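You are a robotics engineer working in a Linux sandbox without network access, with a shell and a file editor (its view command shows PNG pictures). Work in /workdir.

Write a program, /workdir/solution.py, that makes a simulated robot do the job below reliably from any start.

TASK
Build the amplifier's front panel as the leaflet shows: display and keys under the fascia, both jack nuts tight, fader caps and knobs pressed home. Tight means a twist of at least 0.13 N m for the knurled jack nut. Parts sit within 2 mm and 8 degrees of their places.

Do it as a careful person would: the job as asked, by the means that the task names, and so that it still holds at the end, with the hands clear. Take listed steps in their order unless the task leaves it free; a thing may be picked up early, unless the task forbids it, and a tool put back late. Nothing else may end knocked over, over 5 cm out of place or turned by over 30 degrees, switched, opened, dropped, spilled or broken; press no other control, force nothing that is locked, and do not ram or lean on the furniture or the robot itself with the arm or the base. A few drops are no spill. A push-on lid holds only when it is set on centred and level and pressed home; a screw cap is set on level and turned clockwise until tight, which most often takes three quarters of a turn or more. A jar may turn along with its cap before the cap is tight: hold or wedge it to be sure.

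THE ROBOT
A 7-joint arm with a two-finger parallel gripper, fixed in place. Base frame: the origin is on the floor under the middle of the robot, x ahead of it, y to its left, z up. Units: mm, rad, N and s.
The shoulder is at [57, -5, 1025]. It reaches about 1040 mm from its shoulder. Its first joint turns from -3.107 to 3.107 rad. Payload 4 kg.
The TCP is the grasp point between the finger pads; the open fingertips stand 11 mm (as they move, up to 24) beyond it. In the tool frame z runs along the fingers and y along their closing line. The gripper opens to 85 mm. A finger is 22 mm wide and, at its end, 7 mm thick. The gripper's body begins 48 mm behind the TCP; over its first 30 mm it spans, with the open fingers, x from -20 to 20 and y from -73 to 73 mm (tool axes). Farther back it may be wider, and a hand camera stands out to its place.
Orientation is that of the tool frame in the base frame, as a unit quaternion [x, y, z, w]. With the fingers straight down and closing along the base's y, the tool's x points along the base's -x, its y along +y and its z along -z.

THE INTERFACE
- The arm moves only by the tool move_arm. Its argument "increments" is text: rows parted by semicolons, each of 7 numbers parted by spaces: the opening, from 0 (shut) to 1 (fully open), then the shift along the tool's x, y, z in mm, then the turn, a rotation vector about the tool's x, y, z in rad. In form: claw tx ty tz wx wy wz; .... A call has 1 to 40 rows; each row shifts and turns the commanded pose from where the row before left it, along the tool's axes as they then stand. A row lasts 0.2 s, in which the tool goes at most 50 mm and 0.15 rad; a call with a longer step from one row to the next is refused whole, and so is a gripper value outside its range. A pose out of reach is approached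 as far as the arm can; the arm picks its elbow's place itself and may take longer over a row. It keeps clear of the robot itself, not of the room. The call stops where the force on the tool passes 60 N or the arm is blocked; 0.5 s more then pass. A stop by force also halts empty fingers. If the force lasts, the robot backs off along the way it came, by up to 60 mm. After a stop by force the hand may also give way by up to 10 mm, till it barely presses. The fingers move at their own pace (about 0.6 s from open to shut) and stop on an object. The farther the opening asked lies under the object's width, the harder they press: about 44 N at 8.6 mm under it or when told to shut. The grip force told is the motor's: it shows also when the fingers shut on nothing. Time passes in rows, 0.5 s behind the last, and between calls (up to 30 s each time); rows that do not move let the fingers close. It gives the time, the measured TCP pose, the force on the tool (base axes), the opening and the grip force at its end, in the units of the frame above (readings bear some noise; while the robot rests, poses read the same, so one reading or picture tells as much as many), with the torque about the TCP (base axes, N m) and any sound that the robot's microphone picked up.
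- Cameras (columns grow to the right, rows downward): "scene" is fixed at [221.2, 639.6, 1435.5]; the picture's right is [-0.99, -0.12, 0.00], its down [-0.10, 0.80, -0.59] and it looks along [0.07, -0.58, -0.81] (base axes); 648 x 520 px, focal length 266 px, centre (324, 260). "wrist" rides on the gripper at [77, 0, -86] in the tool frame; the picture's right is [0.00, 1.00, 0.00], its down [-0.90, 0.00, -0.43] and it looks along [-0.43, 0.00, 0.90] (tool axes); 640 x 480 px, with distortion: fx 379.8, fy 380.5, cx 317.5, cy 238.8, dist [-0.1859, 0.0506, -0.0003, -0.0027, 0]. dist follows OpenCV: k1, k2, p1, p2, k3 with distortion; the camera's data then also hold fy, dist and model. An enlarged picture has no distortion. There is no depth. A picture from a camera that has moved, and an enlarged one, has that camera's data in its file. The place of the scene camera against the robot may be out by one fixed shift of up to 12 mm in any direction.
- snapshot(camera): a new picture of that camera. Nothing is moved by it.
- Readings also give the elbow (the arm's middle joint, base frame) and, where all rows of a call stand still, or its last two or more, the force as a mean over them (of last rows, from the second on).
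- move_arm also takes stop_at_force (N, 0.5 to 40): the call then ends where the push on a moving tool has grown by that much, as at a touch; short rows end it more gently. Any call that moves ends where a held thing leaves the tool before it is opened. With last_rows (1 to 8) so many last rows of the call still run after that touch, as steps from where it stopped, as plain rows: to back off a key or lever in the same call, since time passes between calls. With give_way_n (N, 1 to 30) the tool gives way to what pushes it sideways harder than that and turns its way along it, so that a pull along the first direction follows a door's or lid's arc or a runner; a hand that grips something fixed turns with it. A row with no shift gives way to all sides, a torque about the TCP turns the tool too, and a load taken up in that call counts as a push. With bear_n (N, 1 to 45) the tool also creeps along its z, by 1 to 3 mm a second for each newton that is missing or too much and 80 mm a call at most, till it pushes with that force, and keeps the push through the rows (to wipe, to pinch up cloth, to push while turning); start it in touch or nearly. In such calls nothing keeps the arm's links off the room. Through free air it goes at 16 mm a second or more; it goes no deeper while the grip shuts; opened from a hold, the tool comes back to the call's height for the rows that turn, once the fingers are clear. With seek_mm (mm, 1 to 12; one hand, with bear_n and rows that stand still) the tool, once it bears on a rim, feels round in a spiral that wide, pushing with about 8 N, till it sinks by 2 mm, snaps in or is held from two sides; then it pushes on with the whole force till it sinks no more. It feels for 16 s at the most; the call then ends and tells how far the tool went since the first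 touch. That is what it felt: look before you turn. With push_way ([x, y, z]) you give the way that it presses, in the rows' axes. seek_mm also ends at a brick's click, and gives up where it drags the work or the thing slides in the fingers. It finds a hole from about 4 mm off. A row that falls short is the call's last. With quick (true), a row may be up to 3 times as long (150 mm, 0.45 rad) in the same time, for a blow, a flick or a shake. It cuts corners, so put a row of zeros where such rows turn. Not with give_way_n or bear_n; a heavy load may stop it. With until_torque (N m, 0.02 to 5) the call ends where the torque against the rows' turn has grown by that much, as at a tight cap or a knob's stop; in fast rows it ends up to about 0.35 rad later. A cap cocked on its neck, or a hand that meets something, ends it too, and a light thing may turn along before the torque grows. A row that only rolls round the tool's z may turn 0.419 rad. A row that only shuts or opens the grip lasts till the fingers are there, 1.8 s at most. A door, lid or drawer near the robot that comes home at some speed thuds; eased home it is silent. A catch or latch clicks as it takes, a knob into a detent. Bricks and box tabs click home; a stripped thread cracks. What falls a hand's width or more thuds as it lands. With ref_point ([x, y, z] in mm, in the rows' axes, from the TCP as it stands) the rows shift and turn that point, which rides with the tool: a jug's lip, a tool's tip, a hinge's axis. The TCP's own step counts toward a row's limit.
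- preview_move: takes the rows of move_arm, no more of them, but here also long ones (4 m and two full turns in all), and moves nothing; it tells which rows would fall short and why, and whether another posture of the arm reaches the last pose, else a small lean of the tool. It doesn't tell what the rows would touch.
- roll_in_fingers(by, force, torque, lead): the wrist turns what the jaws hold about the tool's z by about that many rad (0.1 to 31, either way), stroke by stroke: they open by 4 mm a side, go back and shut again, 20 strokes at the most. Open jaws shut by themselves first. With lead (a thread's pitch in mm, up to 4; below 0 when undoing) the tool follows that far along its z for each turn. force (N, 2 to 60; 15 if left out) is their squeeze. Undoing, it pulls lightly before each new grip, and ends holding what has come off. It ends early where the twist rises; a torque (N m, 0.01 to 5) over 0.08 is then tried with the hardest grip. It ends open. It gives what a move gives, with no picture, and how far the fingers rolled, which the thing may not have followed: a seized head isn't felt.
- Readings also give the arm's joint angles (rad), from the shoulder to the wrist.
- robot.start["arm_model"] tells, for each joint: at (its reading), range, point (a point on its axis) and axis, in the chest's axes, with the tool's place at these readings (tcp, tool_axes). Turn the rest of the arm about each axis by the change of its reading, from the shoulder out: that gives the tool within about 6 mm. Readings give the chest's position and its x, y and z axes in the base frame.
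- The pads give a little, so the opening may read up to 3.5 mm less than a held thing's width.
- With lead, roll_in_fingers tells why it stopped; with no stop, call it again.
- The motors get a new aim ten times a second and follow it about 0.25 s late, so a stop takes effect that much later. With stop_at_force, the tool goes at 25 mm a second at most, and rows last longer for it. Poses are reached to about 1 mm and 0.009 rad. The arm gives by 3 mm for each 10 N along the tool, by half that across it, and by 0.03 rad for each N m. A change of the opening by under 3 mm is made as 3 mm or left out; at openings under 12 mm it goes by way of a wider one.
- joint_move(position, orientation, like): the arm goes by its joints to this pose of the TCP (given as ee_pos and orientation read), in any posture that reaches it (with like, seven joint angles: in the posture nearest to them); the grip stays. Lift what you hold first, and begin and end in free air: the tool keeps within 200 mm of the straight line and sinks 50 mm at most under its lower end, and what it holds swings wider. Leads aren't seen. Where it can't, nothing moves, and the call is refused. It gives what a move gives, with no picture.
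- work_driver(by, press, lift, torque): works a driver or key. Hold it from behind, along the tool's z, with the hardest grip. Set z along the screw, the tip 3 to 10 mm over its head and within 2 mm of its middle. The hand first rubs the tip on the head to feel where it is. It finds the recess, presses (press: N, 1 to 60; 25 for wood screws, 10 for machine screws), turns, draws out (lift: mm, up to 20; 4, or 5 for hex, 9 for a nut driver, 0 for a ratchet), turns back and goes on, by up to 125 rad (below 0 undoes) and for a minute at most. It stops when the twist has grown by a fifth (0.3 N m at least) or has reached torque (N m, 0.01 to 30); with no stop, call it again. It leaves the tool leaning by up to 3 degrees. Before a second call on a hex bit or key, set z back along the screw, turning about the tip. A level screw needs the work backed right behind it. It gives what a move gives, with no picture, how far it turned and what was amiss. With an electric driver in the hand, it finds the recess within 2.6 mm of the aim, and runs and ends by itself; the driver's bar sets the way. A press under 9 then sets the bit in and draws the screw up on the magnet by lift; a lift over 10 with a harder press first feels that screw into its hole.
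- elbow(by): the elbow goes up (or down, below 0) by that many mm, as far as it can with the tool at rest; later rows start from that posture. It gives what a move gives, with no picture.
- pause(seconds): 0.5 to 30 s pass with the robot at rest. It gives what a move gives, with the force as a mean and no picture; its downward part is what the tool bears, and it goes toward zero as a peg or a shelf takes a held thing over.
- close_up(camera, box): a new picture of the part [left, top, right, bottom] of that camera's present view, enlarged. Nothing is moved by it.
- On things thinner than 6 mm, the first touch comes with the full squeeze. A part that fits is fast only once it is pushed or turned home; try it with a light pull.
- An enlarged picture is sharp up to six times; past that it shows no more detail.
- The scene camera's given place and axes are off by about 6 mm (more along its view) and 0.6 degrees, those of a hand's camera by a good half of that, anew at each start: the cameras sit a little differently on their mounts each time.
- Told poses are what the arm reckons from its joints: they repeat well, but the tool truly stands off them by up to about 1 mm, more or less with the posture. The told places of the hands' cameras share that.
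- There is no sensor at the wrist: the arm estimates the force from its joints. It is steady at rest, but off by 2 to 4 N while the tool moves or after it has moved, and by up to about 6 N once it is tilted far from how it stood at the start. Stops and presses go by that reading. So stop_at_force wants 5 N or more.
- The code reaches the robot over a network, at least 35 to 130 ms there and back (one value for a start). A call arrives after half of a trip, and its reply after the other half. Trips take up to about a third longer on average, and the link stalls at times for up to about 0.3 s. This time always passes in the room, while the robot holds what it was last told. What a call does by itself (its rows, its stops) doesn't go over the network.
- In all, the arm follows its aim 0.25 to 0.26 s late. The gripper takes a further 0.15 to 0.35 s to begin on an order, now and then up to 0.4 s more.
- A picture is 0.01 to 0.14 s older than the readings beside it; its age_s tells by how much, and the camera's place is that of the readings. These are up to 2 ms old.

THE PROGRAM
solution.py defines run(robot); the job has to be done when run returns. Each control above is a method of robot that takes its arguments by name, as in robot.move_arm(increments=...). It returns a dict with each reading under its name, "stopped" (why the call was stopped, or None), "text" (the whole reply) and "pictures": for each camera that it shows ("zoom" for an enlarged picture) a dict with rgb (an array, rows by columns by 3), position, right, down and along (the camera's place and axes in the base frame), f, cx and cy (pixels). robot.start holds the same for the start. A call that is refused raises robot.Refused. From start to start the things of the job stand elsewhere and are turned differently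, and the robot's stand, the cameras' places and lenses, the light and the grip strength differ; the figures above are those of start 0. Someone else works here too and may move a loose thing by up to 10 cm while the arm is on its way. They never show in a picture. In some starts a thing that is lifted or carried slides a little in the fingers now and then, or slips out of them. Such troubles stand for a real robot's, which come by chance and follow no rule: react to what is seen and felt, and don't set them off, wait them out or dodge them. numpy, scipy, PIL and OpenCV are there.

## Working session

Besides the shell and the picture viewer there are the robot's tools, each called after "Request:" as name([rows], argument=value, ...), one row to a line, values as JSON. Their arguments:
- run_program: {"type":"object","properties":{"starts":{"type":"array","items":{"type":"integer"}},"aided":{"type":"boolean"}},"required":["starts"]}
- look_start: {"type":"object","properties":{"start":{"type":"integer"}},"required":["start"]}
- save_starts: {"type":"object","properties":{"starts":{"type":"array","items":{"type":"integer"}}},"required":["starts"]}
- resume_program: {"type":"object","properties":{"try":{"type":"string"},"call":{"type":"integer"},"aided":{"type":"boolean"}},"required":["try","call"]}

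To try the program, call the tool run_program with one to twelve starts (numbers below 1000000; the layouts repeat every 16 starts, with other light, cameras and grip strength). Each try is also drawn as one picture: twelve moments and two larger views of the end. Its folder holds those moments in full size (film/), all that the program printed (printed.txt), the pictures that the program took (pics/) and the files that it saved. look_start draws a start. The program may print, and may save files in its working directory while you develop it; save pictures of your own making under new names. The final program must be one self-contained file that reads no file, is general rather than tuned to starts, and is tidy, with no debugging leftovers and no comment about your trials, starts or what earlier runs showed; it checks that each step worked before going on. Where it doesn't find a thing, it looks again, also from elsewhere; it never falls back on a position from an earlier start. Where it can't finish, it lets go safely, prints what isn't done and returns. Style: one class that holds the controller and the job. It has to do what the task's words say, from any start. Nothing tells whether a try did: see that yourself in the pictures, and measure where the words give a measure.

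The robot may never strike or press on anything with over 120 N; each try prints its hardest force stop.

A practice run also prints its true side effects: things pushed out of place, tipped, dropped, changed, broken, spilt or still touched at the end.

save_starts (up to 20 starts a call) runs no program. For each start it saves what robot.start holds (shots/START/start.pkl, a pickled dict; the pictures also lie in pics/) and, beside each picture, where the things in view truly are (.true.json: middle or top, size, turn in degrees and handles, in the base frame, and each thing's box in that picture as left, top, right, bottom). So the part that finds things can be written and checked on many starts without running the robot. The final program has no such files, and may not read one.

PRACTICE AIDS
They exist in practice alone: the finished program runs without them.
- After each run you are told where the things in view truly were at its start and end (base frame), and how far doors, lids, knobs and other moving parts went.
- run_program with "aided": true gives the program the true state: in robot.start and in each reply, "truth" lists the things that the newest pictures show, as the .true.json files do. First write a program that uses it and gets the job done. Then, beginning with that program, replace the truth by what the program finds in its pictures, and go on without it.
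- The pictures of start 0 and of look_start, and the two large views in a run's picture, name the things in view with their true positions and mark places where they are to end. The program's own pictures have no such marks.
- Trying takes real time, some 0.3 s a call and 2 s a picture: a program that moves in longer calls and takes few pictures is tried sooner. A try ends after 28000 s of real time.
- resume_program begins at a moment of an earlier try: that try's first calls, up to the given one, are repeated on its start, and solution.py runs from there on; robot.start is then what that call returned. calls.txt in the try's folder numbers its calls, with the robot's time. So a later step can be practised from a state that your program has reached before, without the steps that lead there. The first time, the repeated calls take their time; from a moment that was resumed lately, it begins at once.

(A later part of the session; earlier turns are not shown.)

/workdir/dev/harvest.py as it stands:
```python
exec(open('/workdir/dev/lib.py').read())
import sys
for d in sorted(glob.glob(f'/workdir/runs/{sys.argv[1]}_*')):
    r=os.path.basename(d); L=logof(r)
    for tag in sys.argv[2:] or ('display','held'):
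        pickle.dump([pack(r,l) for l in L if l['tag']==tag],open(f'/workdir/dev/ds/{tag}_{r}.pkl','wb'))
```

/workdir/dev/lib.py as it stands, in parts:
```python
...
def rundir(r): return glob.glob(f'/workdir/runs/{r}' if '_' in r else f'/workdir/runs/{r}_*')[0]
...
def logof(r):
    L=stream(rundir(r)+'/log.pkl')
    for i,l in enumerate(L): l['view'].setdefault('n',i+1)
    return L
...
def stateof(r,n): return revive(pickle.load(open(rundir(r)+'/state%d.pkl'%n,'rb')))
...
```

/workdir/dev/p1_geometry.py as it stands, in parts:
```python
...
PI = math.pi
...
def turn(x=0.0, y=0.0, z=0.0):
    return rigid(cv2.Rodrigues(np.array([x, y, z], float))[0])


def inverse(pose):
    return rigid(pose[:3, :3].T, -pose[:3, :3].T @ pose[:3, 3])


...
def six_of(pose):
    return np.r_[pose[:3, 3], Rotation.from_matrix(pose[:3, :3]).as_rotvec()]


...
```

View /workdir/runs/020_start36/film.png

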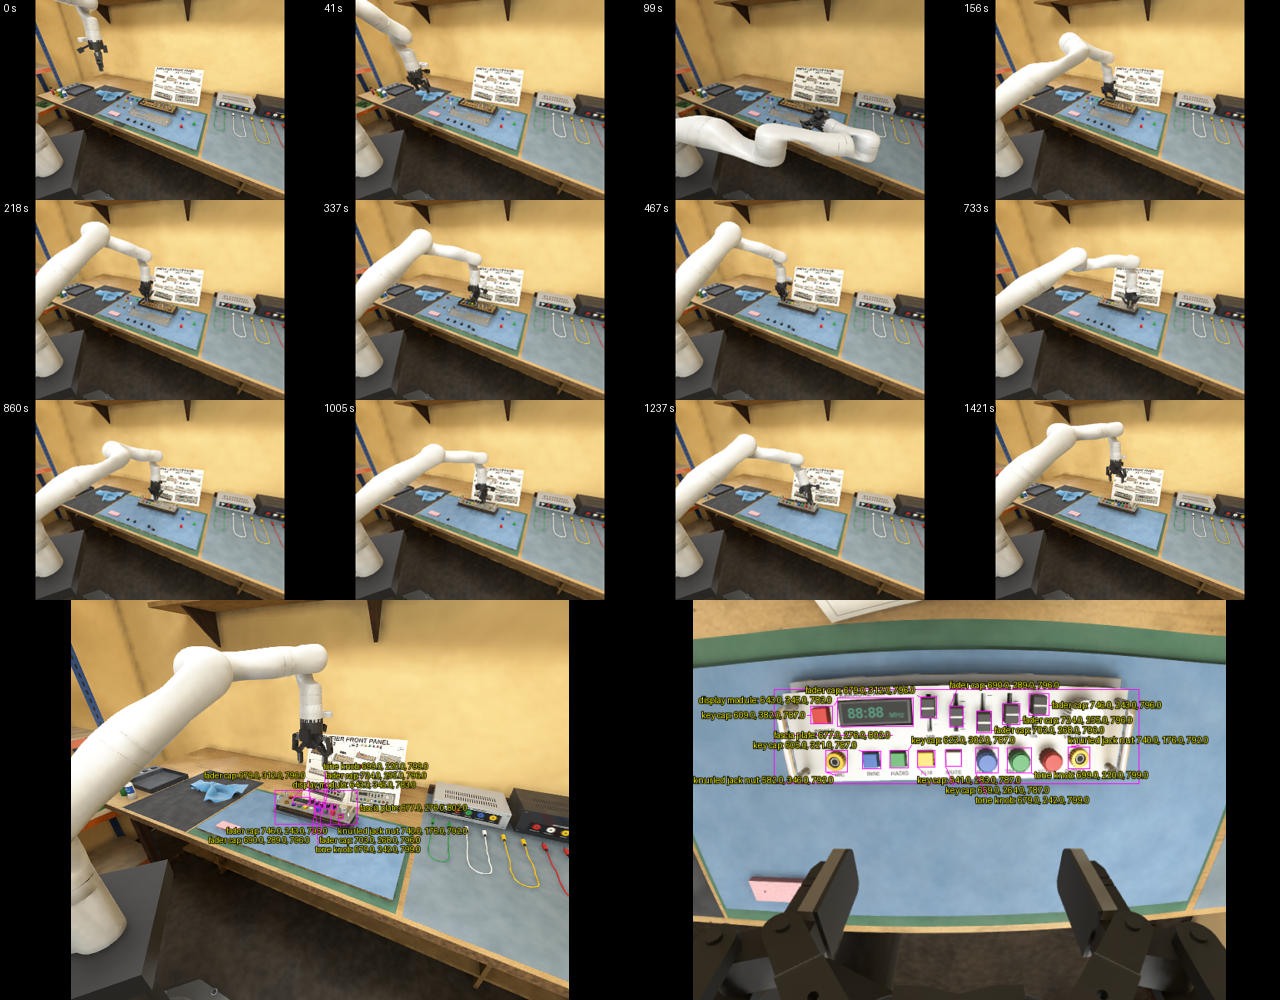

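```bash
cd /workdir && for s in 33 40 42; do echo "-- $s"; grep -A40 "== 17" runs/020_start$s/notes.txt | grep -v " id " | cut -c1-700; done; for r in runs/01[6-9]*; do echo $r; grep -A40 "== 17" $r/notes.txt | grep -v " id " | cut -c1-700; done; awk '$1>=726 && $1<=734' runs/020_start36/joints.txt; sed -n 728,734p runs/020_start36/calls.txt | cut -c1-300
```

```text
-- 33
== 17 volume knob call 659 log 139 t 1019.4 cpu 43
  plan 1.03 32 lean 0.26 0.26 roll 0.09 -0.34 tip [-1.04  0.    7.1 ] to [112.  19.  40.]
  take 0.61 [-0.15  0.08  0.  ]
  grip 31.6 [ 0.67 -0.   -0.61 -0.    2.62  0.  ] [2.4, 1.0, -3.6]
  held 0.62 [ 0.24  0.04  0.03 -1.46 -0.77  0.26] slid 0.70 [  0.32  -0.09  -0.18   1.04 -10.89  -0.13]
  panel 0.77 50 [ 0.79  2.19  0.42 -0.54 -0.26  0.43]
  push -0.1,-0.2,17.2 F0,0,0 | -0.2,-0.2,15.1 F-0,1,-1 | 0.0,-0.1,13.4 F-1,-0,-0 | -0.0,-0.1,13.3 F-1,-1,1 | -0.2,-0.1,13.1 F-3,-3,6 | -0.5,-0.4,6.2 F-1,0,1
  push -0.5,-0.4,6.2 F-1,0,1 | -0.6,-0.5,4.2 F-2,-2,1 | -0.6,-0.2,2.3 F-3,-1,1 | -0.7,-0.3,1.8 F-3,-2,3 | -0.7,-0.3,1.8 F-3,-3,5 | -0.6,-0.5,1.6 F-5,-6,10 | -0.6,-0.5,1.5 F-3,-4,12 | -0.6,-0.6,1.5 F-4,-5,17 | -0.6,-0.6,1.4 F-3,-4,20
  panel 0.89 55 [ 0.56  2.29  0.32 -0.83 -0.21  0.85]
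  check 0.63 [ 0.07 -0.02  1.9   0.53  1.61 -0.29]
  push -0.5,0.4,8.1 F0,0,0 | 0.2,-0.3,5.9 F-1,1,1 | 0.2,-0.3,4.2 F-2,1,1 | 0.2,-0.1,2.8 F-1,0,1 | 0.1,-0.1,2.7 F-1,-0,4 | 0.1,-0.1,2.6 F-2,-1,6 | 0.1,0.1,2.5 F-2,-3,10 | -0.0,-0.3,2.2 F-2,-3,15 | -0.3,-0.2,1.8 F-3,-4,20 | -0.6,-0.5,1.6 F-4,-3,22 | -0.7,-0.5,1.5 F-3,-4,26 | -0.5,-0.5,1.2 F-3,-4,30!
  panel 0.89 55 [ 0.46  2.27  0.28 -0.77 -0.26  0.79]
  check 0.61 [-0.05 -0.    1.31 -0.2  -0.72  0.23]
-- 40
== 17 volume knob call 639 log 130 t 1000.8 cpu 39
  plan 0.21 32 lean 0.00 0.00 roll -0.30 -0.73 tip [0. 0. 7.] to [112.  19.  40.]
  take 0.68 [-0.29 -0.02 -0.  ]
  grip 31.6 [-0.08 -0.   -0.23  0.   -1.21 -0.  ] [0.7, 1.7, 1.2]
  held 0.52 [ 0.23  0.03  0.08  0.22 -2.41  0.2 ] slid 0.62 [-0.74  0.04  0.95 -0.71 14.59  0.04]
  SLID
  panel 0.89 67 [ 2.05 -1.67  0.23  0.07 -0.03 -1.78]
  push 0.1,0.1,17.2 F0,0,0 | -0.1,-0.1,15.4 F1,-1,-0 | 0.0,0.2,13.0 F0,0,-2 | -0.2,0.4,12.5 F-0,0,-1 | -1.2,0.2,9.1 F-2,4,-0
  push -1.2,0.2,9.1 F-2,4,-0 | -1.1,0.5,7.7 F-2,4,0 | -1.2,0.2,5.5 F-1,4,-0 | -0.8,0.6,4.1 F-2,3,0 | -1.1,0.4,1.9 F-3,3,1 | -1.0,0.4,1.0 F-4,3,3 | -1.0,0.4,1.0 F-6,1,7 | -1.0,0.4,0.8 F-6,-1,12 | -1.0,0.4,0.7 F-5,-2,16 | -1.1,0.4,0.6 F-5,-3,20
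  panel 0.83 60 [ 2.07 -0.92  0.57 -0.39 -0.63 -1.24]
  check 0.72 [ 0.01  0.01  1.35  0.15  0.12 -1.12]
  push -0.2,0.2,8.7 F0,0,0 | -0.0,0.3,7.1 F0,0,1 | 0.4,-0.1,5.5 F-1,0,0 | 0.2,0.3,3.5 F-1,0,0 | -0.1,-0.8,1.3 F-1,2,0 | -0.0,-0.4,1.3 F-2,1,3 | 0.2,0.1,1.3 F-2,-1,6 | 0.2,0.1,1.2 F-4,-2,12 | 0.2,0.2,1.1 F-5,-5,18 | 0.0,-0.0,1.0 F-3,-3,22 | -0.1,-0.0,1.0 F-5,-5,28 | -0.3,-0.4,-0.1 F-5,-5,33!
  panel 0.75 61 [ 2.32 -0.92  0.63 -0.38 -0.75 -1.37]
  check 0.67 [ 0.02 -0.01 -0.23  0.3  -0.09 -0.84]
-- 42
== 17 volume knob call 632 log 128 t 992.5 cpu 40
  plan 0.48 32 lean 0.09 0.09 roll -0.24 -0.38 tip [-0.35  0.    7.01] to [112.  19.  40.]
  take 0.79 [-0.25 -0.32 -0.  ]
  grip 31.7 [-0.24 -0.    0.28  0.   -1.56  0.  ] [1.0, -1.1, 1.0]
  held 0.61 [-0.18 -0.12 -0.08 -1.74  0.15 -0.03] slid 0.64 [-0.71  0.28  0.9  -0.36 31.14 -0.1 ]
  panel 0.90 74 [ 0.47  0.2   0.53 -0.25 -0.28  0.85]
  push -0.3,0.1,17.4 F0,0,0 | -0.3,0.1,16.3 F0,-0,0 | -0.3,0.4,13.6 F1,-0,1 | -0.3,-0.2,11.8 F-0,1,1 | -0.1,0.0,9.6 F-2,1,1
  push -0.1,0.0,9.6 F-2,1,1 | 0.0,0.1,7.8 F-2,-0,2 | 0.0,-0.1,6.2 F-1,-1,1 | 0.2,0.2,3.5 F-3,-0,3 | 0.1,-0.0,2.4 F-1,-1,2 | -0.2,0.0,1.6 F-1,-1,4 | -0.2,0.1,1.6 F-2,-3,7 | -0.2,0.1,1.5 F-3,-3,12 | -0.2,0.1,1.4 F-4,-4,16 | -0.3,-0.1,0.4 F-4,-5,19!
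  panel 0.96 64 [0.05 0.01 0.32 0.4  0.23 0.76]
  check 0.64 [-0.03 -0.01  0.21  0.61 -0.7  -0.19]
runs/016_start16
runs/016_start20
runs/016_start25
runs/017_start16
runs/017_start25
== 17 volume knob call 1007 log 135 t 1289.8 cpu 35
  plan 1.54 32 lean 0.44 0.44 roll -0.10 -0.86 tip [-1.69  0.    7.28] to [112.  19.  40.]
  take 0.62 [ 0.21  0.38 -0.01]
  grip 32.0 [-0.01  0.   -0.64  0.   -0.73  0.  ] [-1.0, -1.3, 0.9]
  held 0.72 [-0.37  0.14 -0.12  0.54  1.28  0.25] slid 0.81 [ -1.55   0.25   0.84   1.   -41.14   0.3 ]
  panel 0.83 50 [ 0.25  0.45  0.22 -0.14 -0.3   0.23]
  push -0.6,-0.2,17.8 F0,0,0 | -0.2,-0.2,14.9 F-2,-1,1 | -0.4,-0.3,13.9 F-1,-1,2 | 0.1,-0.1,11.7 F-1,1,3 | 0.3,0.1,9.1 F-1,0,3
  push 0.3,0.1,9.1 F-1,0,3 | 0.2,0.2,7.4 F-1,-1,4 | -0.1,-0.1,5.0 F-1,0,4 | -0.1,0.0,3.4 F-0,-1,3 | -0.0,0.1,1.8 F-0,0,4 | -0.0,0.1,1.8 F-1,-1,7 | -0.1,0.2,1.7 F-2,-3,12 | -0.2,0.2,1.6 F-2,-4,16 | -0.2,0.2,1.6 F-3,-4,19
  push -0.3,0.0,8.4 F0,0,0 | -0.4,0.0,7.1 F-2,1,-1 | -0.4,0.1,5.1 F0,2,-1 | 0.3,0.7,3.7 F1,1,-0 | 0.2,0.7,3.6 F1,0,2 | -0.4,0.3,3.5 F0,1,3 | -0.5,0.2,3.4 F-0,1,5 | -0.2,0.4,3.4 F-1,-1,9 | 0.0,0.5,3.3 F-2,-2,14 | 0.0,0.5,3.2 F-3,-5,18 | -0.6,-0.0,2.7 F-3,-3,21 | -0.6,-0.0,2.6 F-4,-6,25 | -0.7,-0.1,2.5 F-2,-5,29 | -0.6,-0.4,1.9 F-3,-6,32!
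  panel 0.84 48 [ 0.41  0.55  0.33  0.   -0.34 -0.05]
  check 0.73 [-0.02 -0.02 -0.5   0.21 -0.43  1.04]
runs/017_start28
runs/018_start25
runs/019_start25
726 1279.0 1799018878 0.302 1.18 0.089 0.524 -0.087 1.337 -0.311 763.3 204.8 836.0 0.0 -7.5 -0.7 21.1
727 1280.4 1799018883 0.302 1.173 0.089 0.539 -0.087 1.323 -0.311 763.2 204.8 836.0 0.0 -7.4 -0.7 25.2
728 1281.7 1799018887 0.302 1.166 0.087 0.555 -0.087 1.309 -0.309 763.1 204.8 835.9 0.0 -6.3 -0.1 29.2
729 1283.0 1799018893 0.302 1.162 0.089 0.564 -0.086 1.3 -0.309 763.1 204.8 835.9 0.0 -6.4 -0.8 33.0
730 1284.3 1799018897 0.302 1.157 0.087 0.579 -0.086 1.286 -0.307 763.0 204.7 835.9 0.0 -6.5 -0.4 37.0
731 1285.7 1799018901 0.304 1.15 0.087 0.593 -0.086 1.274 -0.307 762.9 204.7 835.9 0.0 -5.9 -0.1 40.5
732 1287.5 1799018908 0.304 1.148 0.087 0.593 -0.086 1.276 -0.307 764.0 204.7 837.2 0.0 -2.4 1.2 5.2
733 1288.6 1799018912 0.304 1.147 0.087 0.597 -0.084 1.272 -0.307 764.0 204.7 837.3 0.0 -2.2 1.2 4.8
734 1289.7 1799018914 0.302 1.127 0.087 0.552 -0.084 1.335 -0.311 763.9 205.1 864.7 0.0 -0.9 0.8 0.0
728 1281.7 s move_arm
729 1283.0 s move_arm
730 1284.3 s move_arm
731 1285.7 s move_arm
732 1287.5 s move_arm
733 1288.6 s move_arm
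734 1289.7 s move_arm
```

```bash
cd /workdir && cat > dev/t21.py <<'E'
exec(open('/workdir/dev/lib.py').read())
for r in ('020_start38','020_start32'):
    J=np.loadtxt(rundir(r)+'/joints.txt')
    print(r)
    for j in J[-14 if r.endswith('38') else -26:]: print(int(j[0]),j[1],j[3:10],j[10:13])
# closed form check
r='020_start32'; b=stateof(r,0); J={int(j[0]):j for j in np.loadtxt(rundir(r)+'/joints.txt')}
for l in logof(r)[:30:3]:
    c=l['view']['call']; k=max(i for i in J if i<=c); q=J[k][3:10]
    R=turn(z=q[0])@turn(y=q[1])@turn(z=-q[2])@turn(y=q[3])@turn(z=-q[4])@turn(y=q[5])@turn(z=-q[6])@turn(z=PI)
    print(six_of(inverse(R)@l['view']['tool'])[3:],q)
E
python dev/t21.py; grep -n "joint_move" runs/020_start38/calls.txt; tail -3 runs/020_start38/calls.txt
```

```text
020_start38
21 33.1 [ 0.33  0.62 -0.1   1.32 -0.08  1.13  1.09] [562.3 249.3 950.2]
23 36.3 [ 0.54  0.16 -0.21  2.04 -0.09  0.83  0.77] [301.3 258.  950.4]
25 39.3 [ 1.04  0.05 -0.62  2.18  0.08  0.78 -0.25] [ 45.5 306.6 950. ]
26 40.1 [ 1.04  0.05 -0.62  2.18  0.08  0.78 -0.24] [ 46.4 306.5 949.8]
27 42.3 [ 1.57  0.02 -0.07  2.19  0.04  0.78 -0.2 ] [ 45.8 305.7 950.3]
28 43.5 [ 1.57  0.02 -0.07  2.19  0.04  0.78 -0.2 ] [ 46.  305.7 950. ]
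30 46.1 [ 1.54  0.46 -0.02  1.59  0.03  0.94 -0.12] [ 68.1 510.  950.1]
32 54.1 [ 0.95  0.41 -0.04  2.02 -0.3   0.99  0.65] [155.9 294.9 885.5]
34 58.6 [ 1.33  0.48 -0.69  2.04  0.62  1.1  -0.93] [ 63.5 305.8 885.9]
35 59.8 [ 1.28  0.38 -0.73  1.96  0.53  1.23 -0.8 ] [ 63.4 305.3 938.9]
37 63.5 [ 0.81  0.81 -0.67  1.    0.47  1.47  0.1 ] [330.1 520.9 980.8]
38 64.3 [ 0.81  0.81 -0.67  1.    0.47  1.47  0.1 ] [329.9 520.7 981.1]
39 66.8 [ 1.08  0.72 -0.02  1.02  0.01  1.4   0.37] [330.4 519.5 980.7]
40 68.1 [ 1.08  0.72 -0.02  1.02  0.01  1.4   0.37] [330.6 519.5 980.5]
020_start32
70 133.0 [ 0.36  1.15  0.32  0.93 -0.23  1.52  0.23] [577.6 117.7 770.5]
71 135.3 [ 0.36  1.15  0.32  0.93 -0.23  1.52  0.23] [578.1 117.7 771.5]
72 136.8 [ 0.36  1.11  0.32  0.92 -0.22  1.57  0.22] [577.8 117.8 796.5]
73 142.0 [-0.18  1.02 -0.24  1.18 -0.23  1.15  2.07] [623.3  88.6 796. ]
75 144.0 [-0.18  1.05 -0.25  1.17 -0.23  1.12  2.09] [623.4  88.3 773.2]
76 145.3 [-0.18  1.06 -0.25  1.17 -0.23  1.12  2.09] [623.2  87.5 770.4]
77 146.5 [-0.18  1.06 -0.25  1.17 -0.23  1.12  2.09] [623.9  87.9 770.2]
78 147.8 [-0.18  1.06 -0.25  1.17 -0.23  1.12  2.09] [623.9  87.9 770.2]
79 148.7 [-0.18  1.06 -0.25  1.17 -0.23  1.12  2.09] [623.8  87.9 770.3]
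80 150.1 [-0.18  1.06 -0.25  1.17 -0.23  1.12  2.09] [623.8  87.9 770.2]
81 151.8 [-0.18  1.01 -0.25  1.16 -0.22  1.18  2.06] [623.7  87.5 802.3]
82 155.3 [ 0.05  1.14  0.1   0.52 -0.24  1.82  0.85] [655.   62.9 886.3]
84 158.3 [0.67 0.66 0.39 1.57 0.15 0.87 0.44] [582.8 121.2 887.4]
86 161.6 [-0.77  0.72 -0.67  1.98 -0.57  0.33  1.7 ] [560.4  21.6 856.9]
87 163.1 [-0.74  0.51 -0.6   1.91 -0.57  0.57  1.57] [560.   21.6 938. ]
88 164.1 [-0.74  0.52 -0.6   1.91 -0.57  0.57  1.57] [560.1  21.9 938. ]
89 166.0 [-0.77  0.72 -0.66  1.98 -0.59  0.33  1.71] [560.3  21.3 856.7]
91 174.3 [ 0.26  1.08 -0.56  1.37 -1.92 -1.42  0.68] [617.7 103.9 802.5]
93 175.9 [ 0.26  1.09 -0.56  1.37 -1.91 -1.4   0.67] [618.3 102.9 792.2]
94 177.9 [ 0.27  1.13 -0.54  1.37 -1.89 -1.38  0.63] [618.4 103.3 770.4]
95 179.9 [ 0.27  1.13 -0.54  1.37 -1.89 -1.38  0.63] [618.5 103.3 770.8]
96 181.3 [ 0.27  1.08 -0.55  1.38 -1.91 -1.4   0.66] [617.7 103.  795.3]
97 186.8 [ 0.36  1.22 -1.15  1.02 -2.06 -1.34  2.74] [538.5 452.2 825.7]
98 188.5 [ 0.41  1.1  -1.21  0.84 -2.13 -1.55  2.84] [538.7 452.2 939.2]
100 193.5 [-0.38  1.07 -1.13  1.64 -2.03 -1.08  2.44] [568.1 115.  801.7]
101 195.4 [-0.41  0.89 -1.28  1.48 -2.24 -1.33  2.59] [568.8 115.7 939.4]
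[-0. -0.  0.] [ 0.55  0.58 -0.04  1.39 -0.03  1.03  0.31]
[ 0. -0.  0.] [ 0.3   0.23 -0.14  1.95 -0.04  0.83  0.47]
[-0. -0. -0.] [ 0.11  0.56 -0.38  1.84 -0.1   1.02  0.47]
[0. 0. 0.] [ 0.63  0.94 -0.13  1.49  0.07  1.36 -0.08]
[ 0. -0. -0.] [0.63 0.58 0.17 1.69 0.36 0.86 0.18]
[-0. -0. -0.] [-0.18  1.02 -0.24  1.18 -0.23  1.15  2.07]
[-0. -0. -0.] [-0.77  0.72 -0.66  1.98 -0.59  0.33  1.71]
1:1 4.0 s joint_move
27:27 42.3 s joint_move
38:38 66.8 s joint_move
37 64.3 s move_arm
38 66.8 s joint_move
39 68.1 s move_arm
```

```bash
cd /workdir && (python dev/harvest.py 020 panel check close take > /tmp/h.log 2>&1 &) ; grep -H "left the tool\|thud\|SLID" runs/0*/notes.txt | cut -c1-220; for s in 47 33 44; do echo "-- $s"; sed -n '/== 7 /,/== 9 /p' runs/020_start$s/notes.txt | awk '/turn/{printf "%s ", $NF; next} /stroke|tight|spy|check|==/{print ""; printf "%s | ", $0}' | cut -c1-330; echo; done
```

```text
runs/016_start16/notes.txt:  SLID
runs/016_start16/notes.txt:  SLID
runs/016_start16/notes.txt:  SLID
runs/017_start25/notes.txt:  SLID
runs/020_start33/notes.txt:  SLID
runs/020_start36/notes.txt:  SLID
runs/020_start36/notes.txt:  SLID
runs/020_start37/notes.txt:  SLID
runs/020_start37/notes.txt:  SLID
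runs/020_start37/notes.txt:  SLID
runs/020_start39/notes.txt:  SLID
runs/020_start40/notes.txt:  SLID
runs/020_start40/notes.txt:  SLID
runs/020_start44/notes.txt:  ** call 671 move_arm stopped in row 6: the held thing left the tool; the commanded pose is now the measured one w 0.0 [532.8, -474.0, 874.1]
runs/020_start44/notes.txt:  SLID
runs/020_start44/notes.txt:  SLID
runs/020_start44/notes.txt:  SLID
runs/020_start44/notes.txt:  SLID
runs/020_start44/notes.txt:  SLID
runs/020_start44/notes.txt:  SLID
runs/020_start44/notes.txt:  SLID
-- 47

== 7 nut 1 call 249 log 59 t 328.9 cpu 25 | 
  stroke 2.28 lean 0.00 roll 1.22 | 0.03 0.02 0.04 -0.03 -0.12 0.13 -0.12 0.04 -0.16 0.01 0.01 0.07 -0.02 -0.04 -0.03 -0.04 0.14 0.15 0.09 
  spy (-13.0, 792.0) | 0.08 -0.01 0.10 -0.03 0.15 -0.11 0.12 0.07 
  spy (-13.0, 792.0) | 
  tight 0.04 base 0.01 sd 0.07 | 
  check 0.83 [ 0.07 -0.01 -0.49  0.43  0.49 -0.11] | 
  stroke 2.28 lean 0.00 roll 1.22 | 0.05 0.01 -0.08 0.06 0.08 0.11 0.08 0.01 
  spy (-15.0, 792.0) | 0.18 -0.13 -0.10 -0.06 0.11 0.01 0.12 0.24 
  spy (-15.0, 792.0) | 
  tight -0.01 base 0.06 sd 0.06 | 
  check 0.78 [ 0.07 -0.01 -0.54  0.46  0.7  -0.02] | 
  stroke 2.28 lean 0.00 roll 1.22 | -0.02 0.15 0.15 0.02 0.20 0.17 0.18 0.07 
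  spy (-17.0, 792.0) | 0.04 0.08 0.08 -0.15 0.04 0.29 0.17 0.17 
  spy (-17.0, 792.0) | 
  tight -0.06 base 0.15 sd 0.08 | 
  check 0.79 [ 0.07  0.02 -0.4   0.41  0.67  0.  ] | 
  stroke 2.28 lean 0.00 roll 1.22 | 0.18 0.04 0.07 0.16 0.16 0.17 0.17 0.15 
  spy (-19.0, 792.0) | 0.11 0.13 0.09 0.07 0.14 0.16 0.27 0.27 
  spy (-19.0, 792.0) | 
  tight -0.00 base 0.16 sd 0.06 | 
  check 0.80 [ 0.06 -0.02 -0.5   0.65  0.66 -0.03] | 

-- 33

== 7 nut 1 call 258 log 67 t 338.9 cpu 29 | 
  stroke 2.28 lean 0.00 roll -0.20 | 0.04 0.02 0.02 -0.10 -0.15 0.04 -0.02 -0.01 0.07 0.00 -0.05 -0.05 -0.12 -0.03 -0.23 0.04 -0.08 0.06 0.16 
  spy (45.0, 792.0) | 0.03 -0.03 0.12 0.08 0.24 -0.09 0.15 -0.06 
  spy (44.0, 792.0) | 
  tight 0.07 base -0.01 sd 0.08 | 
  check 0.67 [-0.16 -0.03  0.44  0.37 -1.52  0.01] | 
== 8 nut 2 call 321 log 74 t 513.9 cpu 31 | 
  stroke 2.28 lean 0.00 roll 0.14 | 0.02 0.02 -0.01 0.00 -0.04 0.05 0.10 0.07 0.08 0.13 -0.03 -0.11 0.02 0.03 0.05 0.07 0.18 0.02 -0.14 
  spy (-96.0, 792.0) | 0.09 0.21 0.09 -0.03 0.06 0.13 0.12 0.32 
  spy (-97.0, 792.0) | 
  tight 0.10 base 0.02 sd 0.06 | 
  check 0.80 [-0.04 -0.03  0.64  1.03 -0.38 -0.05] | 
== 9 fader cap 1 call 383 log 81 t 700.0 cpu 33 | 

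-- 44

== 7 nut 1 call 243 log 58 t 323.2 cpu 27 | 
  stroke 2.28 lean 0.00 roll 1.11 | 0.19 0.12 -0.03 0.08 0.07 0.01 0.08 0.06 0.12 0.18 0.03 0.04 0.07 -0.07 -0.04 0.02 0.22 0.39 0.18 
  spy (119.0, 792.0) | 0.13 0.24 0.33 0.16 0.16 0.20 0.23 0.18 
  spy (118.0, 792.0) | 
  tight 0.13 base 0.07 sd 0.07 | 
  check 0.78 [-0.16 -0.02  0.41  0.43 -1.88 -0.02] | 
== 8 nut 2 call 318 log 70 t 510.2 cpu 31 | 
  stroke 2.16 lean 0.00 roll 0.28 | 0.02 -0.03 0.11 -0.12 -0.03 -0.06 -0.03 -0.10 0.03 0.09 -0.01 -0.01 0.04 0.10 0.05 0.02 0.02 0.10 0.21 0.30 
  spy (-133.0, 792.0) | 0.36 0.06 0.15 0.09 0.27 0.13 0.02 0.25 
  spy (-133.0, 792.0) | 
  tight 0.15 base 0.02 sd 0.06 | 
  check 0.80 [-0.01  0.01  0.53  0.31 -0.44 -0.08] | 
== 9 fader cap 1 call 380 log 77 t 691.9 cpu 34 | 
```

```bash
cd /workdir && for r in 018_start25 019_start25; do echo "--- $r"; cut -c1-170 runs/$r/notes.txt | tail -n 75; done; cat runs/019_start25/solution.py | tail -n 42 | cut -c1-220
```

```text
--- 018_start25
    id tone knob green (3.141592653589793, 0, 0) 0.18 0.03
    id volume knob silver (1.5707963267948966, 0, 0) 0.21 0.91
    id volume knob silver (3.141592653589793, 0, 0) 0.14 0.95
  plan 0.37 18 lean 0.00 0.00 roll -0.00 0.01 tip [0.  0.  2.5] to [-116.   -22.    38.8]
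  take 0.77 [ 0.02 -0.11 -0.  ]
  grip 17.7 [ 0.14 -0.   -0.01  0.    2.26  0.  ] [2.2, 0.3, 0.8]
  held 0.59 [-0.05  0.19 -0.    0.69  0.32  0.  ] slid 0.64 [-0.11  0.29  0.08  0.08 63.41  0.09]
  panel 0.96 191 [ 0.31 -0.13  0.49  0.06  0.31 -0.79]
  push 0.1,0.2,10.6 F0,0,0 | -0.2,-0.9,8.6 F1,1,-1 | -0.2,-0.8,7.0 F1,-0,-1 | -0.0,-0.8,5.6 F-1,-4,2 | -0.1,-0.7,5.6 F-2,-6,5 | -0.0,-0.6,5.6 F-2,-7,8 | -0.0,-0.8,5.6 F-1
  stroke 20 lean 0.00 roll 1.22 -1.06
call 286
open pause.5 355.9 [0.01, -0.01, 0.12] [-0.2, -0.7, 1.0] 22.4 ['mean force: [-0.15, -0.6, 0.96]']
open pause.5 357.0 [0.01, -0.01, 0.12] [-0.1, -0.6, 1.0] 22.4 ['mean force: [-0.14, -0.6, 0.97]']
open pause.5 358.0 [-0.01, -0.01, 0.13] [-0.1, -0.6, 1.0] 22.4 ['mean force: [-0.14, -0.58, 0.97]']
open pause2 360.6 [-0.01, -0.01, 0.13] [-0.2, -0.6, 1.0] 22.4 ['mean force: [-0.15, -0.58, 0.95]']
open pause2 363.1 [-0.02, -0.01, 0.12] [-0.1, -0.5, 0.9] 22.4 ['mean force: [-0.15, -0.58, 0.95]']
open row 363.9 [0.0, -0.01, 0.12] [-0.1, -0.6, 1.0] 22.4 ['mean force: [-0.17, -0.58, 0.94]']
open row 364.7 [-0.01, -0.01, 0.13] [-0.1, -0.6, 1.0] 22.4 ['mean force: [-0.16, -0.61, 0.97]']
open row 365.5 [-0.01, -0.01, 0.12] [-0.1, -0.6, 1.0] 22.4 ['mean force: [-0.16, -0.62, 0.98]']
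shut pause.5 367.7 [-0.05, 0.08, 0.2] [3.4, 0.2, 1.7] 17.7 ['mean force: [3.49, 0.2, 1.65]']
shut pause.5 368.8 [-0.04, 0.09, 0.2] [3.5, 0.1, 1.6] 17.7 ['mean force: [3.44, 0.15, 1.66]']
shut pause.5 369.9 [-0.05, 0.07, 0.19] [3.3, 0.1, 1.7] 17.7 ['mean force: [3.4, 0.13, 1.65]']
shut pause2 372.4 [-0.06, 0.07, 0.19] [3.3, 0.2, 1.7] 17.7 ['mean force: [3.35, 0.09, 1.66]']
shut pause2 375.0 [-0.05, 0.07, 0.2] [3.2, 0.1, 1.8] 17.7 ['mean force: [3.25, 0.05, 1.7]']
shut row 375.8 [-0.04, 0.08, 0.2] [3.2, 0.0, 1.7] 17.7 ['mean force: [3.18, 0.03, 1.71]']
shut row 376.6 [-0.05, 0.06, 0.21] [3.1, 0.1, 1.7] 17.7 ['mean force: [3.16, 0.05, 1.71]']
shut row 377.3 [-0.05, 0.06, 0.2] [3.1, 0.0, 1.6] 17.7 ['mean force: [3.14, 0.04, 1.71]']
step 378.1 [0.08, -0.13, 0.03] [0.6, -1.7, 2.9] 17.7 []
step 378.9 [0.1, 0.04, 0.14] [1.2, -1.3, 2.0] 17.7 []
step 379.7 [-0.22, 0.35, 0.1] [3.3, 0.1, 2.4] 17.7 []
step 380.4 [0.05, 0.08, 0.24] [1.0, -2.0, 2.4] 17.7 []
step 381.2 [-0.01, 0.29, 0.11] [2.0, -1.4, 4.3] 17.7 []
step 382.0 [0.26, 0.32, 0.26] [2.7, -2.1, 3.2] 17.7 []
step 382.8 [-0.2, 0.04, 0.17] [0.9, -0.1, 2.8] 17.7 []
step 383.5 [-0.02, 0.13, 0.1] [0.5, -1.0, 2.9] 17.7 []
turned pause.5 384.6 [0.0, 0.13, 0.1] [0.5, -1.1, 2.9] 17.7 ['mean force: [0.53, -1.09, 2.8]']
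turned pause.5 385.7 [0.0, 0.12, 0.1] [0.5, -1.1, 2.8] 17.7 ['mean force: [0.52, -1.11, 2.8]']
turned pause.5 386.7 [-0.02, 0.12, 0.11] [0.5, -1.0, 2.7] 17.7 ['mean force: [0.52, -1.13, 2.78]']
turned pause2 389.3 [-0.02, 0.13, 0.1] [0.5, -1.0, 2.8] 17.7 ['mean force: [0.53, -1.13, 2.82]']
turned pause2 391.9 [0.0, 0.11, 0.09] [0.5, -1.1, 2.8] 17.7 ['mean force: [0.5, -1.14, 2.82]']
turned row 392.7 [0.0, 0.12, 0.1] [0.5, -1.1, 2.8] 17.7 ['mean force: [0.47, -1.16, 2.78]']
turned row 393.4 [0.01, 0.11, 0.11] [0.4, -1.1, 2.8] 17.7 ['mean force: [0.47, -1.17, 2.79]']
turned row 394.2 [0.0, 0.12, 0.1] [0.5, -1.2, 2.7] 17.7 ['mean force: [0.48, -1.18, 2.8]']
step+still 395.9 [0.16, 0.18, 0.13] [1.6, -2.9, 3.2] 17.7 ['mean force: [1.55, -2.77, 3.18]']
step+still 397.4 [0.04, 0.15, 0.07] [0.8, -0.9, 2.2] 17.7 ['mean force: [0.78, -1.02, 2.17]']
step+still 399.0 [0.05, 0.19, 0.07] [1.3, -1.3, 4.3] 17.7 ['mean force: [1.18, -1.16, 4.21]']
step+still 400.6 [-0.22, 0.26, 0.2] [2.0, 0.5, 0.0] 17.7 ['mean force: [1.86, 0.19, 1.24]']
step+still 402.2 [-0.16, 0.2, 0.17] [1.7, 0.9, -0.4] 17.7 ['mean force: [1.82, 0.73, -0.19]']
step+still 403.7 [0.08, 0.03, 0.08] [1.5, 1.1, 0.2] 17.7 ['mean force: [1.31, 0.84, 0.2]']
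open pause.5 406.2 [0.21, -0.09, 0.17] [0.0, -0.7, -0.7] 23.5 ['mean force: [-0.03, -0.69, -0.81]']
open pause.5 407.3 [0.23, -0.11, 0.17] [-0.1, -0.8, -0.8] 23.5 ['mean force: [-0.04, -0.7, -0.82]']
open pause.5 408.3 [0.22, -0.1, 0.17] [-0.1, -0.7, -0.8] 23.5 ['mean force: [-0.06, -0.71, -0.81]']
open pause2 410.9 [0.22, -0.08, 0.16] [0.1, -0.7, -0.8] 23.5 ['mean force: [-0.04, -0.71, -0.82]']
open pause2 413.4 [0.23, -0.1, 0.17] [0.0, -0.8, -0.8] 23.5 ['mean force: [-0.05, -0.73, -0.81]']
open row 414.2 [0.25, -0.11, 0.16] [-0.1, -0.8, -0.8] 23.5 ['mean force: [-0.05, -0.74, -0.82]']
open row 415.0 [0.23, -0.09, 0.17] [0.0, -0.8, -0.8] 23.5 ['mean force: [-0.06, -0.75, -0.8]']
open row 415.8 [0.22, -0.1, 0.17] [-0.1, -0.7, -0.9] 23.5 ['mean force: [-0.08, -0.76, -0.8]']
openstep 416.6 [0.07, 0.25, 0.2] [1.6, -0.7, 1.4] 23.5 []
openstep 417.3 [0.15, 0.29, 0.1] [1.4, -1.4, 1.5] 23.5 []
openstep 418.1 [0.03, 0.2, 0.3] [0.9, -0.4, 0.7] 23.5 []
openstep 418.9 [0.13, 0.23, 0.12] [1.1, -1.3, -0.9] 23.5 []
openstep 419.7 [0.13, 0.22, 0.13] [-0.1, -1.2, 1.0] 23.5 []
openstep 420.4 [-0.11, 0.36, 0.03] [1.6, 0.2, 0.9] 23.5 []
clock: 420.4
ee_pos: [620.3, 295.3, 818.1]
orientation: [0.933, 0.36, -0.001, 0.0]
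force: [1.6, 0.2, 0.9]
torque: [-0.11, 0.36, 0.03]
width: 23.5
finger_force: 0.1
joint angles: [0.534, 0.977, 0.12, 1.03, -0.11, 1.143, 0.318]
elbow: [363.0, 173.0, 1259.9]
joints allow a turn about the tool's z of: [3.84, -3.142]
chest position: [-0.0, 0.0, 1024.8]
chest axes: [[1.0, 0.0, 0.0], [0.0, 1.0, 0.0], [0.0, 0.0, 1.0]]
--- 019_start25
  grip 0.0 [ 0.26 -0.   -0.6  -0.   -0.48  0.  ] [1.0, 0.9, 1.6]
    id key cap white (0, 0, 0) 0.00 0.67
    id fader cap black (0, 0, 0) 0.00 0.73
    id tone knob blue (0, 0, 0) 0.00 0.56
    id volume knob silver (0, 0, 0) 0.00 0.78
    id key cap white (1.66, 0, 0) 0.00 0.67
    id key cap white (3.141592653589793, 0, 0) 0.00 0.66
    id fader cap black (1.5707963267948966, 0, 0) 0.00 0.72
    id fader cap black (0, 1.5707963267948966, 0) 0.00 0.74
    id fader cap black (3.141592653589793, 0, 0) 0.00 0.72
    id tone knob blue (1.5707963267948966, 0, 0) 0.00 0.57
    id tone knob blue (3.141592653589793, 0, 0) 0.00 0.52
    id volume knob silver (1.5707963267948966, 0, 0) 0.00 0.78
    id volume knob silver (3.141592653589793, 0, 0) 0.00 0.78
    id key cap yellow (0, 0, 0) 0.39 0.59
    id jack nut brass (0, 0, 0) 0.65 1.00
    id fader cap black (0, 0, 0) 0.26 0.05
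    id volume knob silver (0, 0, 0) 0.12 0.96
    id key cap white (1.66, 0, 0) 0.35 0.73
    id key cap yellow (3.141592653589793, 0, 0) 0.30 0.61
    id jack nut brass (1.5707963267948966, 0, 0) 0.38 1.00
    id fader cap black (1.5707963267948966, 0, 0) 0.39 0.11
    id fader cap black (0, 1.5707963267948966, 0) 0.36 0.11
    id fader cap black (3.141592653589793, 0, 0) 0.55 0.05
    id volume knob silver (1.5707963267948966, 0, 0) 0.20 0.91
    id volume knob silver (3.141592653589793, 0, 0) 0.16 0.96
  plan 0.37 18 lean 0.00 0.00 roll -0.00 0.01 tip [0.  0.  2.5] to [-116.   -22.    38.8]
  take 0.76 [ 0.18  0.16 -0.01]
  grip 17.7 [ 0.44 -0.   -0.52  0.    5.81 -0.  ] [-0.4, -0.1, -0.1]
  held 0.59 [-0.19  0.23 -0.05  0.6   0.95  0.03] slid 0.66 [-0.99  0.23  0.92  0.03 55.26 -0.  ]
  panel 0.98 192 [ 0.24 -0.2   0.62 -0.06  0.3  -0.97]
  push 0.2,-0.3,11.1 F0,0,0 | 0.2,-0.2,9.6 F1,-0,0 | -0.4,0.7,7.0 F1,1,-1 | 0.3,0.5,5.8 F-0,2,-1 | 0.2,0.4,5.8 F-0,2,2 | 0.2,0.3,5.8 F-1,1,5 | 0.2,0.3,5.8 F-1,-0,8 | 0.2,
  stroke 2.28 lean 0.00 roll 0.14
  turn 2.28 w 18.0 42.0 [-1.6, -0.1, 3.0] 359.5 twist 0.08
  turn 2.28 w 17.7 41.7 [-2.5, -1.1, 1.6] 365.4 twist 0.15
  turn 2.28 w 17.7 42.0 [-1.9, -0.9, 1.4] 371.6 twist 0.09
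  turn 2.28 w 18.0 42.1 [-2.7, -0.8, 1.3] 377.4 twist 0.16
  turn 2.28 w 18.0 42.2 [-1.9, 1.2, -0.7] 382.9 twist 0.23
  turn 2.28 w 18.0 42.0 [-1.5, 0.4, 0.6] 389.4 twist 0.22
  turn 2.28 w 17.7 42.0 [-2.5, -0.3, 1.4] 395.3 twist 0.08
  turn 2.28 w 17.7 42.2 [0.5, 0.8, 1.5] 400.9 twist 0.03
  turn 2.28 w 18.0 41.0 [-0.4, 1.8, 1.6] 406.6 twist 0.07
  turn 2.28 w 18.0 41.9 [-2.7, -0.7, 1.4] 412.9 twist 0.20
  turn 2.28 w 18.0 41.2 [-0.2, 1.0, -0.5] 418.6 twist 0.15
  turn 2.28 w 17.7 41.9 [-0.2, -0.3, 0.7] 424.1 twist 0.08
  turn 2.28 w 17.7 41.6 [0.5, 2.1, 2.7] 430.0 twist -0.02
  turn 2.28 w 18.0 41.7 [-0.4, -1.9, 2.2] 435.7 twist 0.12
  spy (147.0, 793.0)
  turn 2.28 w 18.0 41.5 [-1.4, -0.6, 2.6] 441.2 twist 0.11
  spy (16.0, 793.0)
  turn 2.28 w 18.0 41.8 [-1.3, 0.9, 1.3] 446.9 twist 0.20
  spy (-115.0, 793.0)
  turn 2.28 w 17.7 41.8 [1.6, -0.2, -0.4] 452.7 twist 0.33
  spy (163.0, 792.0)
  turn 2.28 w 17.7 41.6 [-1.6, -2.2, 0.9] 458.2 twist 0.29
  spy (163.0, 792.0)
  turn 2.28 w 17.7 41.4 [0.8, -1.6, 4.2] 464.0 twist 0.30
  spy (162.0, 792.0)
  turn 0.08 w 18.0 42.3 [-0.1, -0.1, 1.0] 468.1 twist 0.34
 0.31 0.18 0.05 0.23 0.08  spy (162.0, 792.0)
  turn 0.08 w 18.0 41.8 [-1.6, -0.5, -0.4] 474.9 twist 0.36
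 0.30 0.08 0.17 0.33 0.21  spy (162.0, 792.0)
  turn 0.08 w 18.0 42.1 [-0.7, -0.2, -0.5] 482.0 twist 0.29
 0.11 0.24 0.20 0.16 0.28  spy (162.0, 792.0)
  turn 0.28 w 17.7 41.4 [-0.9, 1.5, 1.6] 489.1 twist 0.18
  turn 0.28 w 17.7 42.0 [1.8, -1.2, -1.9] 492.0 twist 0.22
  turn 0.28 w 17.7 41.8 [0.3, 0.1, 1.3] 494.9 twist 0.09
  turn 0.28 w 17.7 41.9 [-0.7, 1.0, 0.4] 498.0 twist 0.26
  turn 0.28 w 17.7 41.2 [-2.0, 0.4, 0.8] 500.9 twist 0.30
  turn 0.28 w 17.7 41.6 [-0.8, -0.3, 2.0] 503.5 twist 0.31
  spy (161.0, 792.0)
  tight 0.08 base 0.15 sd 0.07
  posture [-0.12  0.06 -0.67 -0.02  0.63  0.05 -0.15]
  panel 1.00 64 [ 0.36 -0.26  0.14 -0.07  0.03 -0.25]
  check 0.83 [ 0.04 -0.   -0.29  0.9   0.32  0.03]
            if r['stopped'] and 'until_torque' not in k or odd: note('  ** call',CALLS[0],name,r['stopped'],*odd,'w',r.get('width'),r.get('ee_pos'))
            if 'joint angles' in r:
                with open('joints.txt','a') as f: print(CALLS[0],r['clock'],'%.0f'%time.time(),*r['joint angles'],*r['ee_pos'],r['width'],*r['force'],file=f)
            if r.get('truth') and r.get('pictures'):
                s.truth=r['truth']
                with open('truth.pkl','ab') as f: pickle.dump((CALLS[0],r['truth']),f)
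            return r
        return call
class Dev(PanelBuilder):
    skip=0; last=99
    def look(self,*a,**k):
        v=PanelBuilder.look(self,*a,**k); v.call=CALLS[0]; PICS[0]+=1; v.n=PICS[0]; open('npics','w').write(str(v.n)); return v
    def show(self,pose): return six_of(inverse(self.panel)@pose)*[1,1,1,57.3,57.3,57.3]
    def stock(self): return ' '.join('%s-%s%s(%.0f,%.0f)%.2f'%(t.colour[:3],t.kind.name[:3],'~'*(lean(t.pose)>.3),*carry(inverse(self.panel),middle_of(t))[:2],t.merit) for t in self.loose)
    def tell(self,p):
        if p is None: return note('  no plan')
        T=[q@p.grasp.tool for q in (p.start,p.goal)]; g=p.grasp.tool
        note("  plan %.2f"%p.cost,p.grasp.width,"lean %.2f %.2f"%tuple(lean(t@DOWN) for t in T),"roll %.2f %.2f"%tuple(self.roll_of(t) for t in T),"tip",carry(g,tip_reach(p.grasp.width)*UP),'to',self.show(p.goal)[:3])
    def spy(self):
        self.look(self.tool[:3,3],80)
        if self.robot.truth:
            t=min((t for t in self.robot.truth if 'nut' in t['name']),key=lambda t:np.linalg.norm(t['centre']-self.tool[:3,3]),default=None)
            note('  spy',t and (t['yaw'],t['centre'][2]))
    def prepare(self): self.find_panel(); self.calibrate(); self.survey()
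    def checkpoint(self,left):
        n=len(self.steps())-len(left)
        if n>self.last: raise RuntimeError('END')
        note('==',n,left[0][0],'call',CALLS[0],'log',len(LOG),'t',self.reading['clock'],'cpu %.0f'%time.process_time())
        d={k:v for k,v in vars(self).items() if k not in('robot','reading','lens','loose','mounted','mounts')}
        d.update(skip=n,calls=CALLS[0],mounts=[self.mount]*30,lens={**vars(self.lens),'rgb':None,'cache':{}},loose=[{**vars(t),'kind':t.kind.name} for t in self.loose],mounted=[(k.name,p) for k,p in self.mounted])
        pickle.dump(d,open('state%d.pkl'%n,'wb'))
def revive(d):
    b=Dev.__new__(Dev); vars(b).update(d); CALLS[0]=d['calls']
    b.lens=Record(**d['lens']); b.lens.rgb=np.zeros((480,640,3),np.float32)
    b.loose=[Record(**{**t,'kind':KINDS[t['kind']]}) for t in d['loose']]; b.mounted=[(KINDS[k],p) for k,p in d['mounted']]
    return b
def resumed(robot,state):
    b=revive(pickle.loads(zlib.decompress(base64.b64decode(state)))); b.robot=Counted(robot); b.reading=robot.start
    return b
STATE=b'eJzVlwlQE1cYx0ESgsVp1SqVQzyKrccUD9R60L6VVEEj0CKU1ipxk2zYlE123c0GQUGEGkFX67G0qMWrU6uj4tRjxra2G62tqPTAA89WBEGLSGm19rBAX7JZtA6JMcNMx8cMk7zve9/+/t/33rd5ebJiqpePY+Twgzk/1GDkuSATa6SyItVaksYijSxhNqA0jWbxXDc1jWlJE2OmWa2Z
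def run(robot):
    b=resumed(robot,STATE); b.last=7; b.build()
```

```bash
cd /workdir && cat > dev/t22.py <<'E'
import glob,re,sys,numpy as np
A=[]
for d in sorted(glob.glob(f'/workdir/runs/{sys.argv[1]}*')):
    txt=open(d+'/notes.txt').read()
    for blk in re.findall(r'  stroke.*?tight',txt,re.S):
        parts=blk.split('spy')
        run=[float(x) for x in re.findall(r'twist (-?[\d.]+)',parts[0])]; tr=[float(x) for x in re.findall(r'twist (-?[\d.]+)',parts[1])]
        ff=[float(x) for x in re.findall(r' w [\d.]+ ([\d.]+)',blk)]
        if len(run)<12: continue
        b=np.mean(run[:-4]); A.append(np.r_[run[-5:],tr]-b)
        print(d[-2:],blk.split('\n')[0],'grip %.0f'%np.mean(ff),'n',len(run),'base %.2f sd %.2f'%(b,np.std(run[:-4])),'last',np.round(np.array(run[-4:])-b,2),'short %.2f'%(np.mean(tr)-b))
print(np.round(np.mean(A,0),2))
E
python dev/t22.py 020; grep -i -h "nut" runs/020_start47/printed.txt | head; cat runs/020_start47/printed.txt | tail -5
```

```text
33   stroke 2.28 lean 0.00 roll -0.20 grip 51 n 19 base -0.04 sd 0.08 last [ 0.08 -0.04  0.1   0.2 ] short 0.09
33   stroke 2.28 lean 0.00 roll 0.14 grip 51 n 19 base 0.03 sd 0.06 last [ 0.04  0.15 -0.01 -0.17] short 0.10
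36   stroke 2.28 lean 0.00 roll 1.12 grip 47 n 19 base -0.01 sd 0.10 last [ 0.02 -0.16  0.03  0.15] short 0.15
36   stroke 2.28 lean 0.00 roll 0.25 grip 47 n 19 base 0.06 sd 0.08 last [-0.13  0.14  0.54  0.24] short 0.14
37   stroke 2.28 lean 0.00 roll 1.16 grip 43 n 19 base -0.04 sd 0.07 last [-0.02 -0.01 -0.12 -0.02] short 0.06
37   stroke 2.28 lean 0.00 roll 1.17 grip 43 n 19 base -0.05 sd 0.04 last [-0.02  0.18  0.09  0.16] short 0.12
39   stroke 2.28 lean 0.00 roll 1.12 grip 41 n 19 base -0.01 sd 0.07 last [0.02 0.18 0.11 0.14] short 0.13
39   stroke 2.28 lean 0.00 roll 0.61 grip 41 n 19 base -0.05 sd 0.06 last [0.02 0.1  0.07 0.01] short 0.17
40   stroke 2.28 lean 0.00 roll 1.22 grip 45 n 19 base -0.07 sd 0.06 last [-0.01  0.08  0.22  0.15] short 0.11
40   stroke 2.28 lean 0.00 roll 1.63 grip 45 n 19 base -0.05 sd 0.06 last [-0.02  0.26  0.16  0.05] short 0.12
42   stroke 2.28 lean 0.00 roll -0.10 grip 49 n 19 base -0.11 sd 0.09 last [ 0.18  0.02 -0.03 -0.11] short 0.13
42   stroke 2.28 lean 0.00 roll 0.38 grip 49 n 19 base -0.09 sd 0.08 last [-0.09  0.09 -0.02  0.14] short 0.07
44   stroke 2.28 lean 0.00 roll 1.11 grip 38 n 19 base 0.06 sd 0.07 last [-0.04  0.16  0.33  0.12] short 0.14
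44   stroke 2.16 lean 0.00 roll 0.28 grip 38 n 20 base 0.00 sd 0.06 last [0.02 0.1  0.21 0.3 ] short 0.16
47   stroke 2.28 lean 0.00 roll 1.22 grip 42 n 19 base -0.01 sd 0.07 last [-0.03  0.15  0.16  0.1 ] short 0.06
[-0.01  0.    0.09  0.12  0.1   0.1   0.14  0.15  0.08  0.16  0.08  0.14
  0.1 ]
Stopped: the nut did not come tight. Not done: nut 1, nut 2, fader cap 1, fader cap 2, fader cap 3, fader cap 4, fader cap 5, blue tone knob, green tone knob, red tone knob, volume knob.
Stopped: the nut did not come tight. Not done: nut 1, nut 2, fader cap 1, fader cap 2, fader cap 3, fader cap 4, fader cap 5, blue tone knob, green tone knob, red tone knob, volume knob.
```

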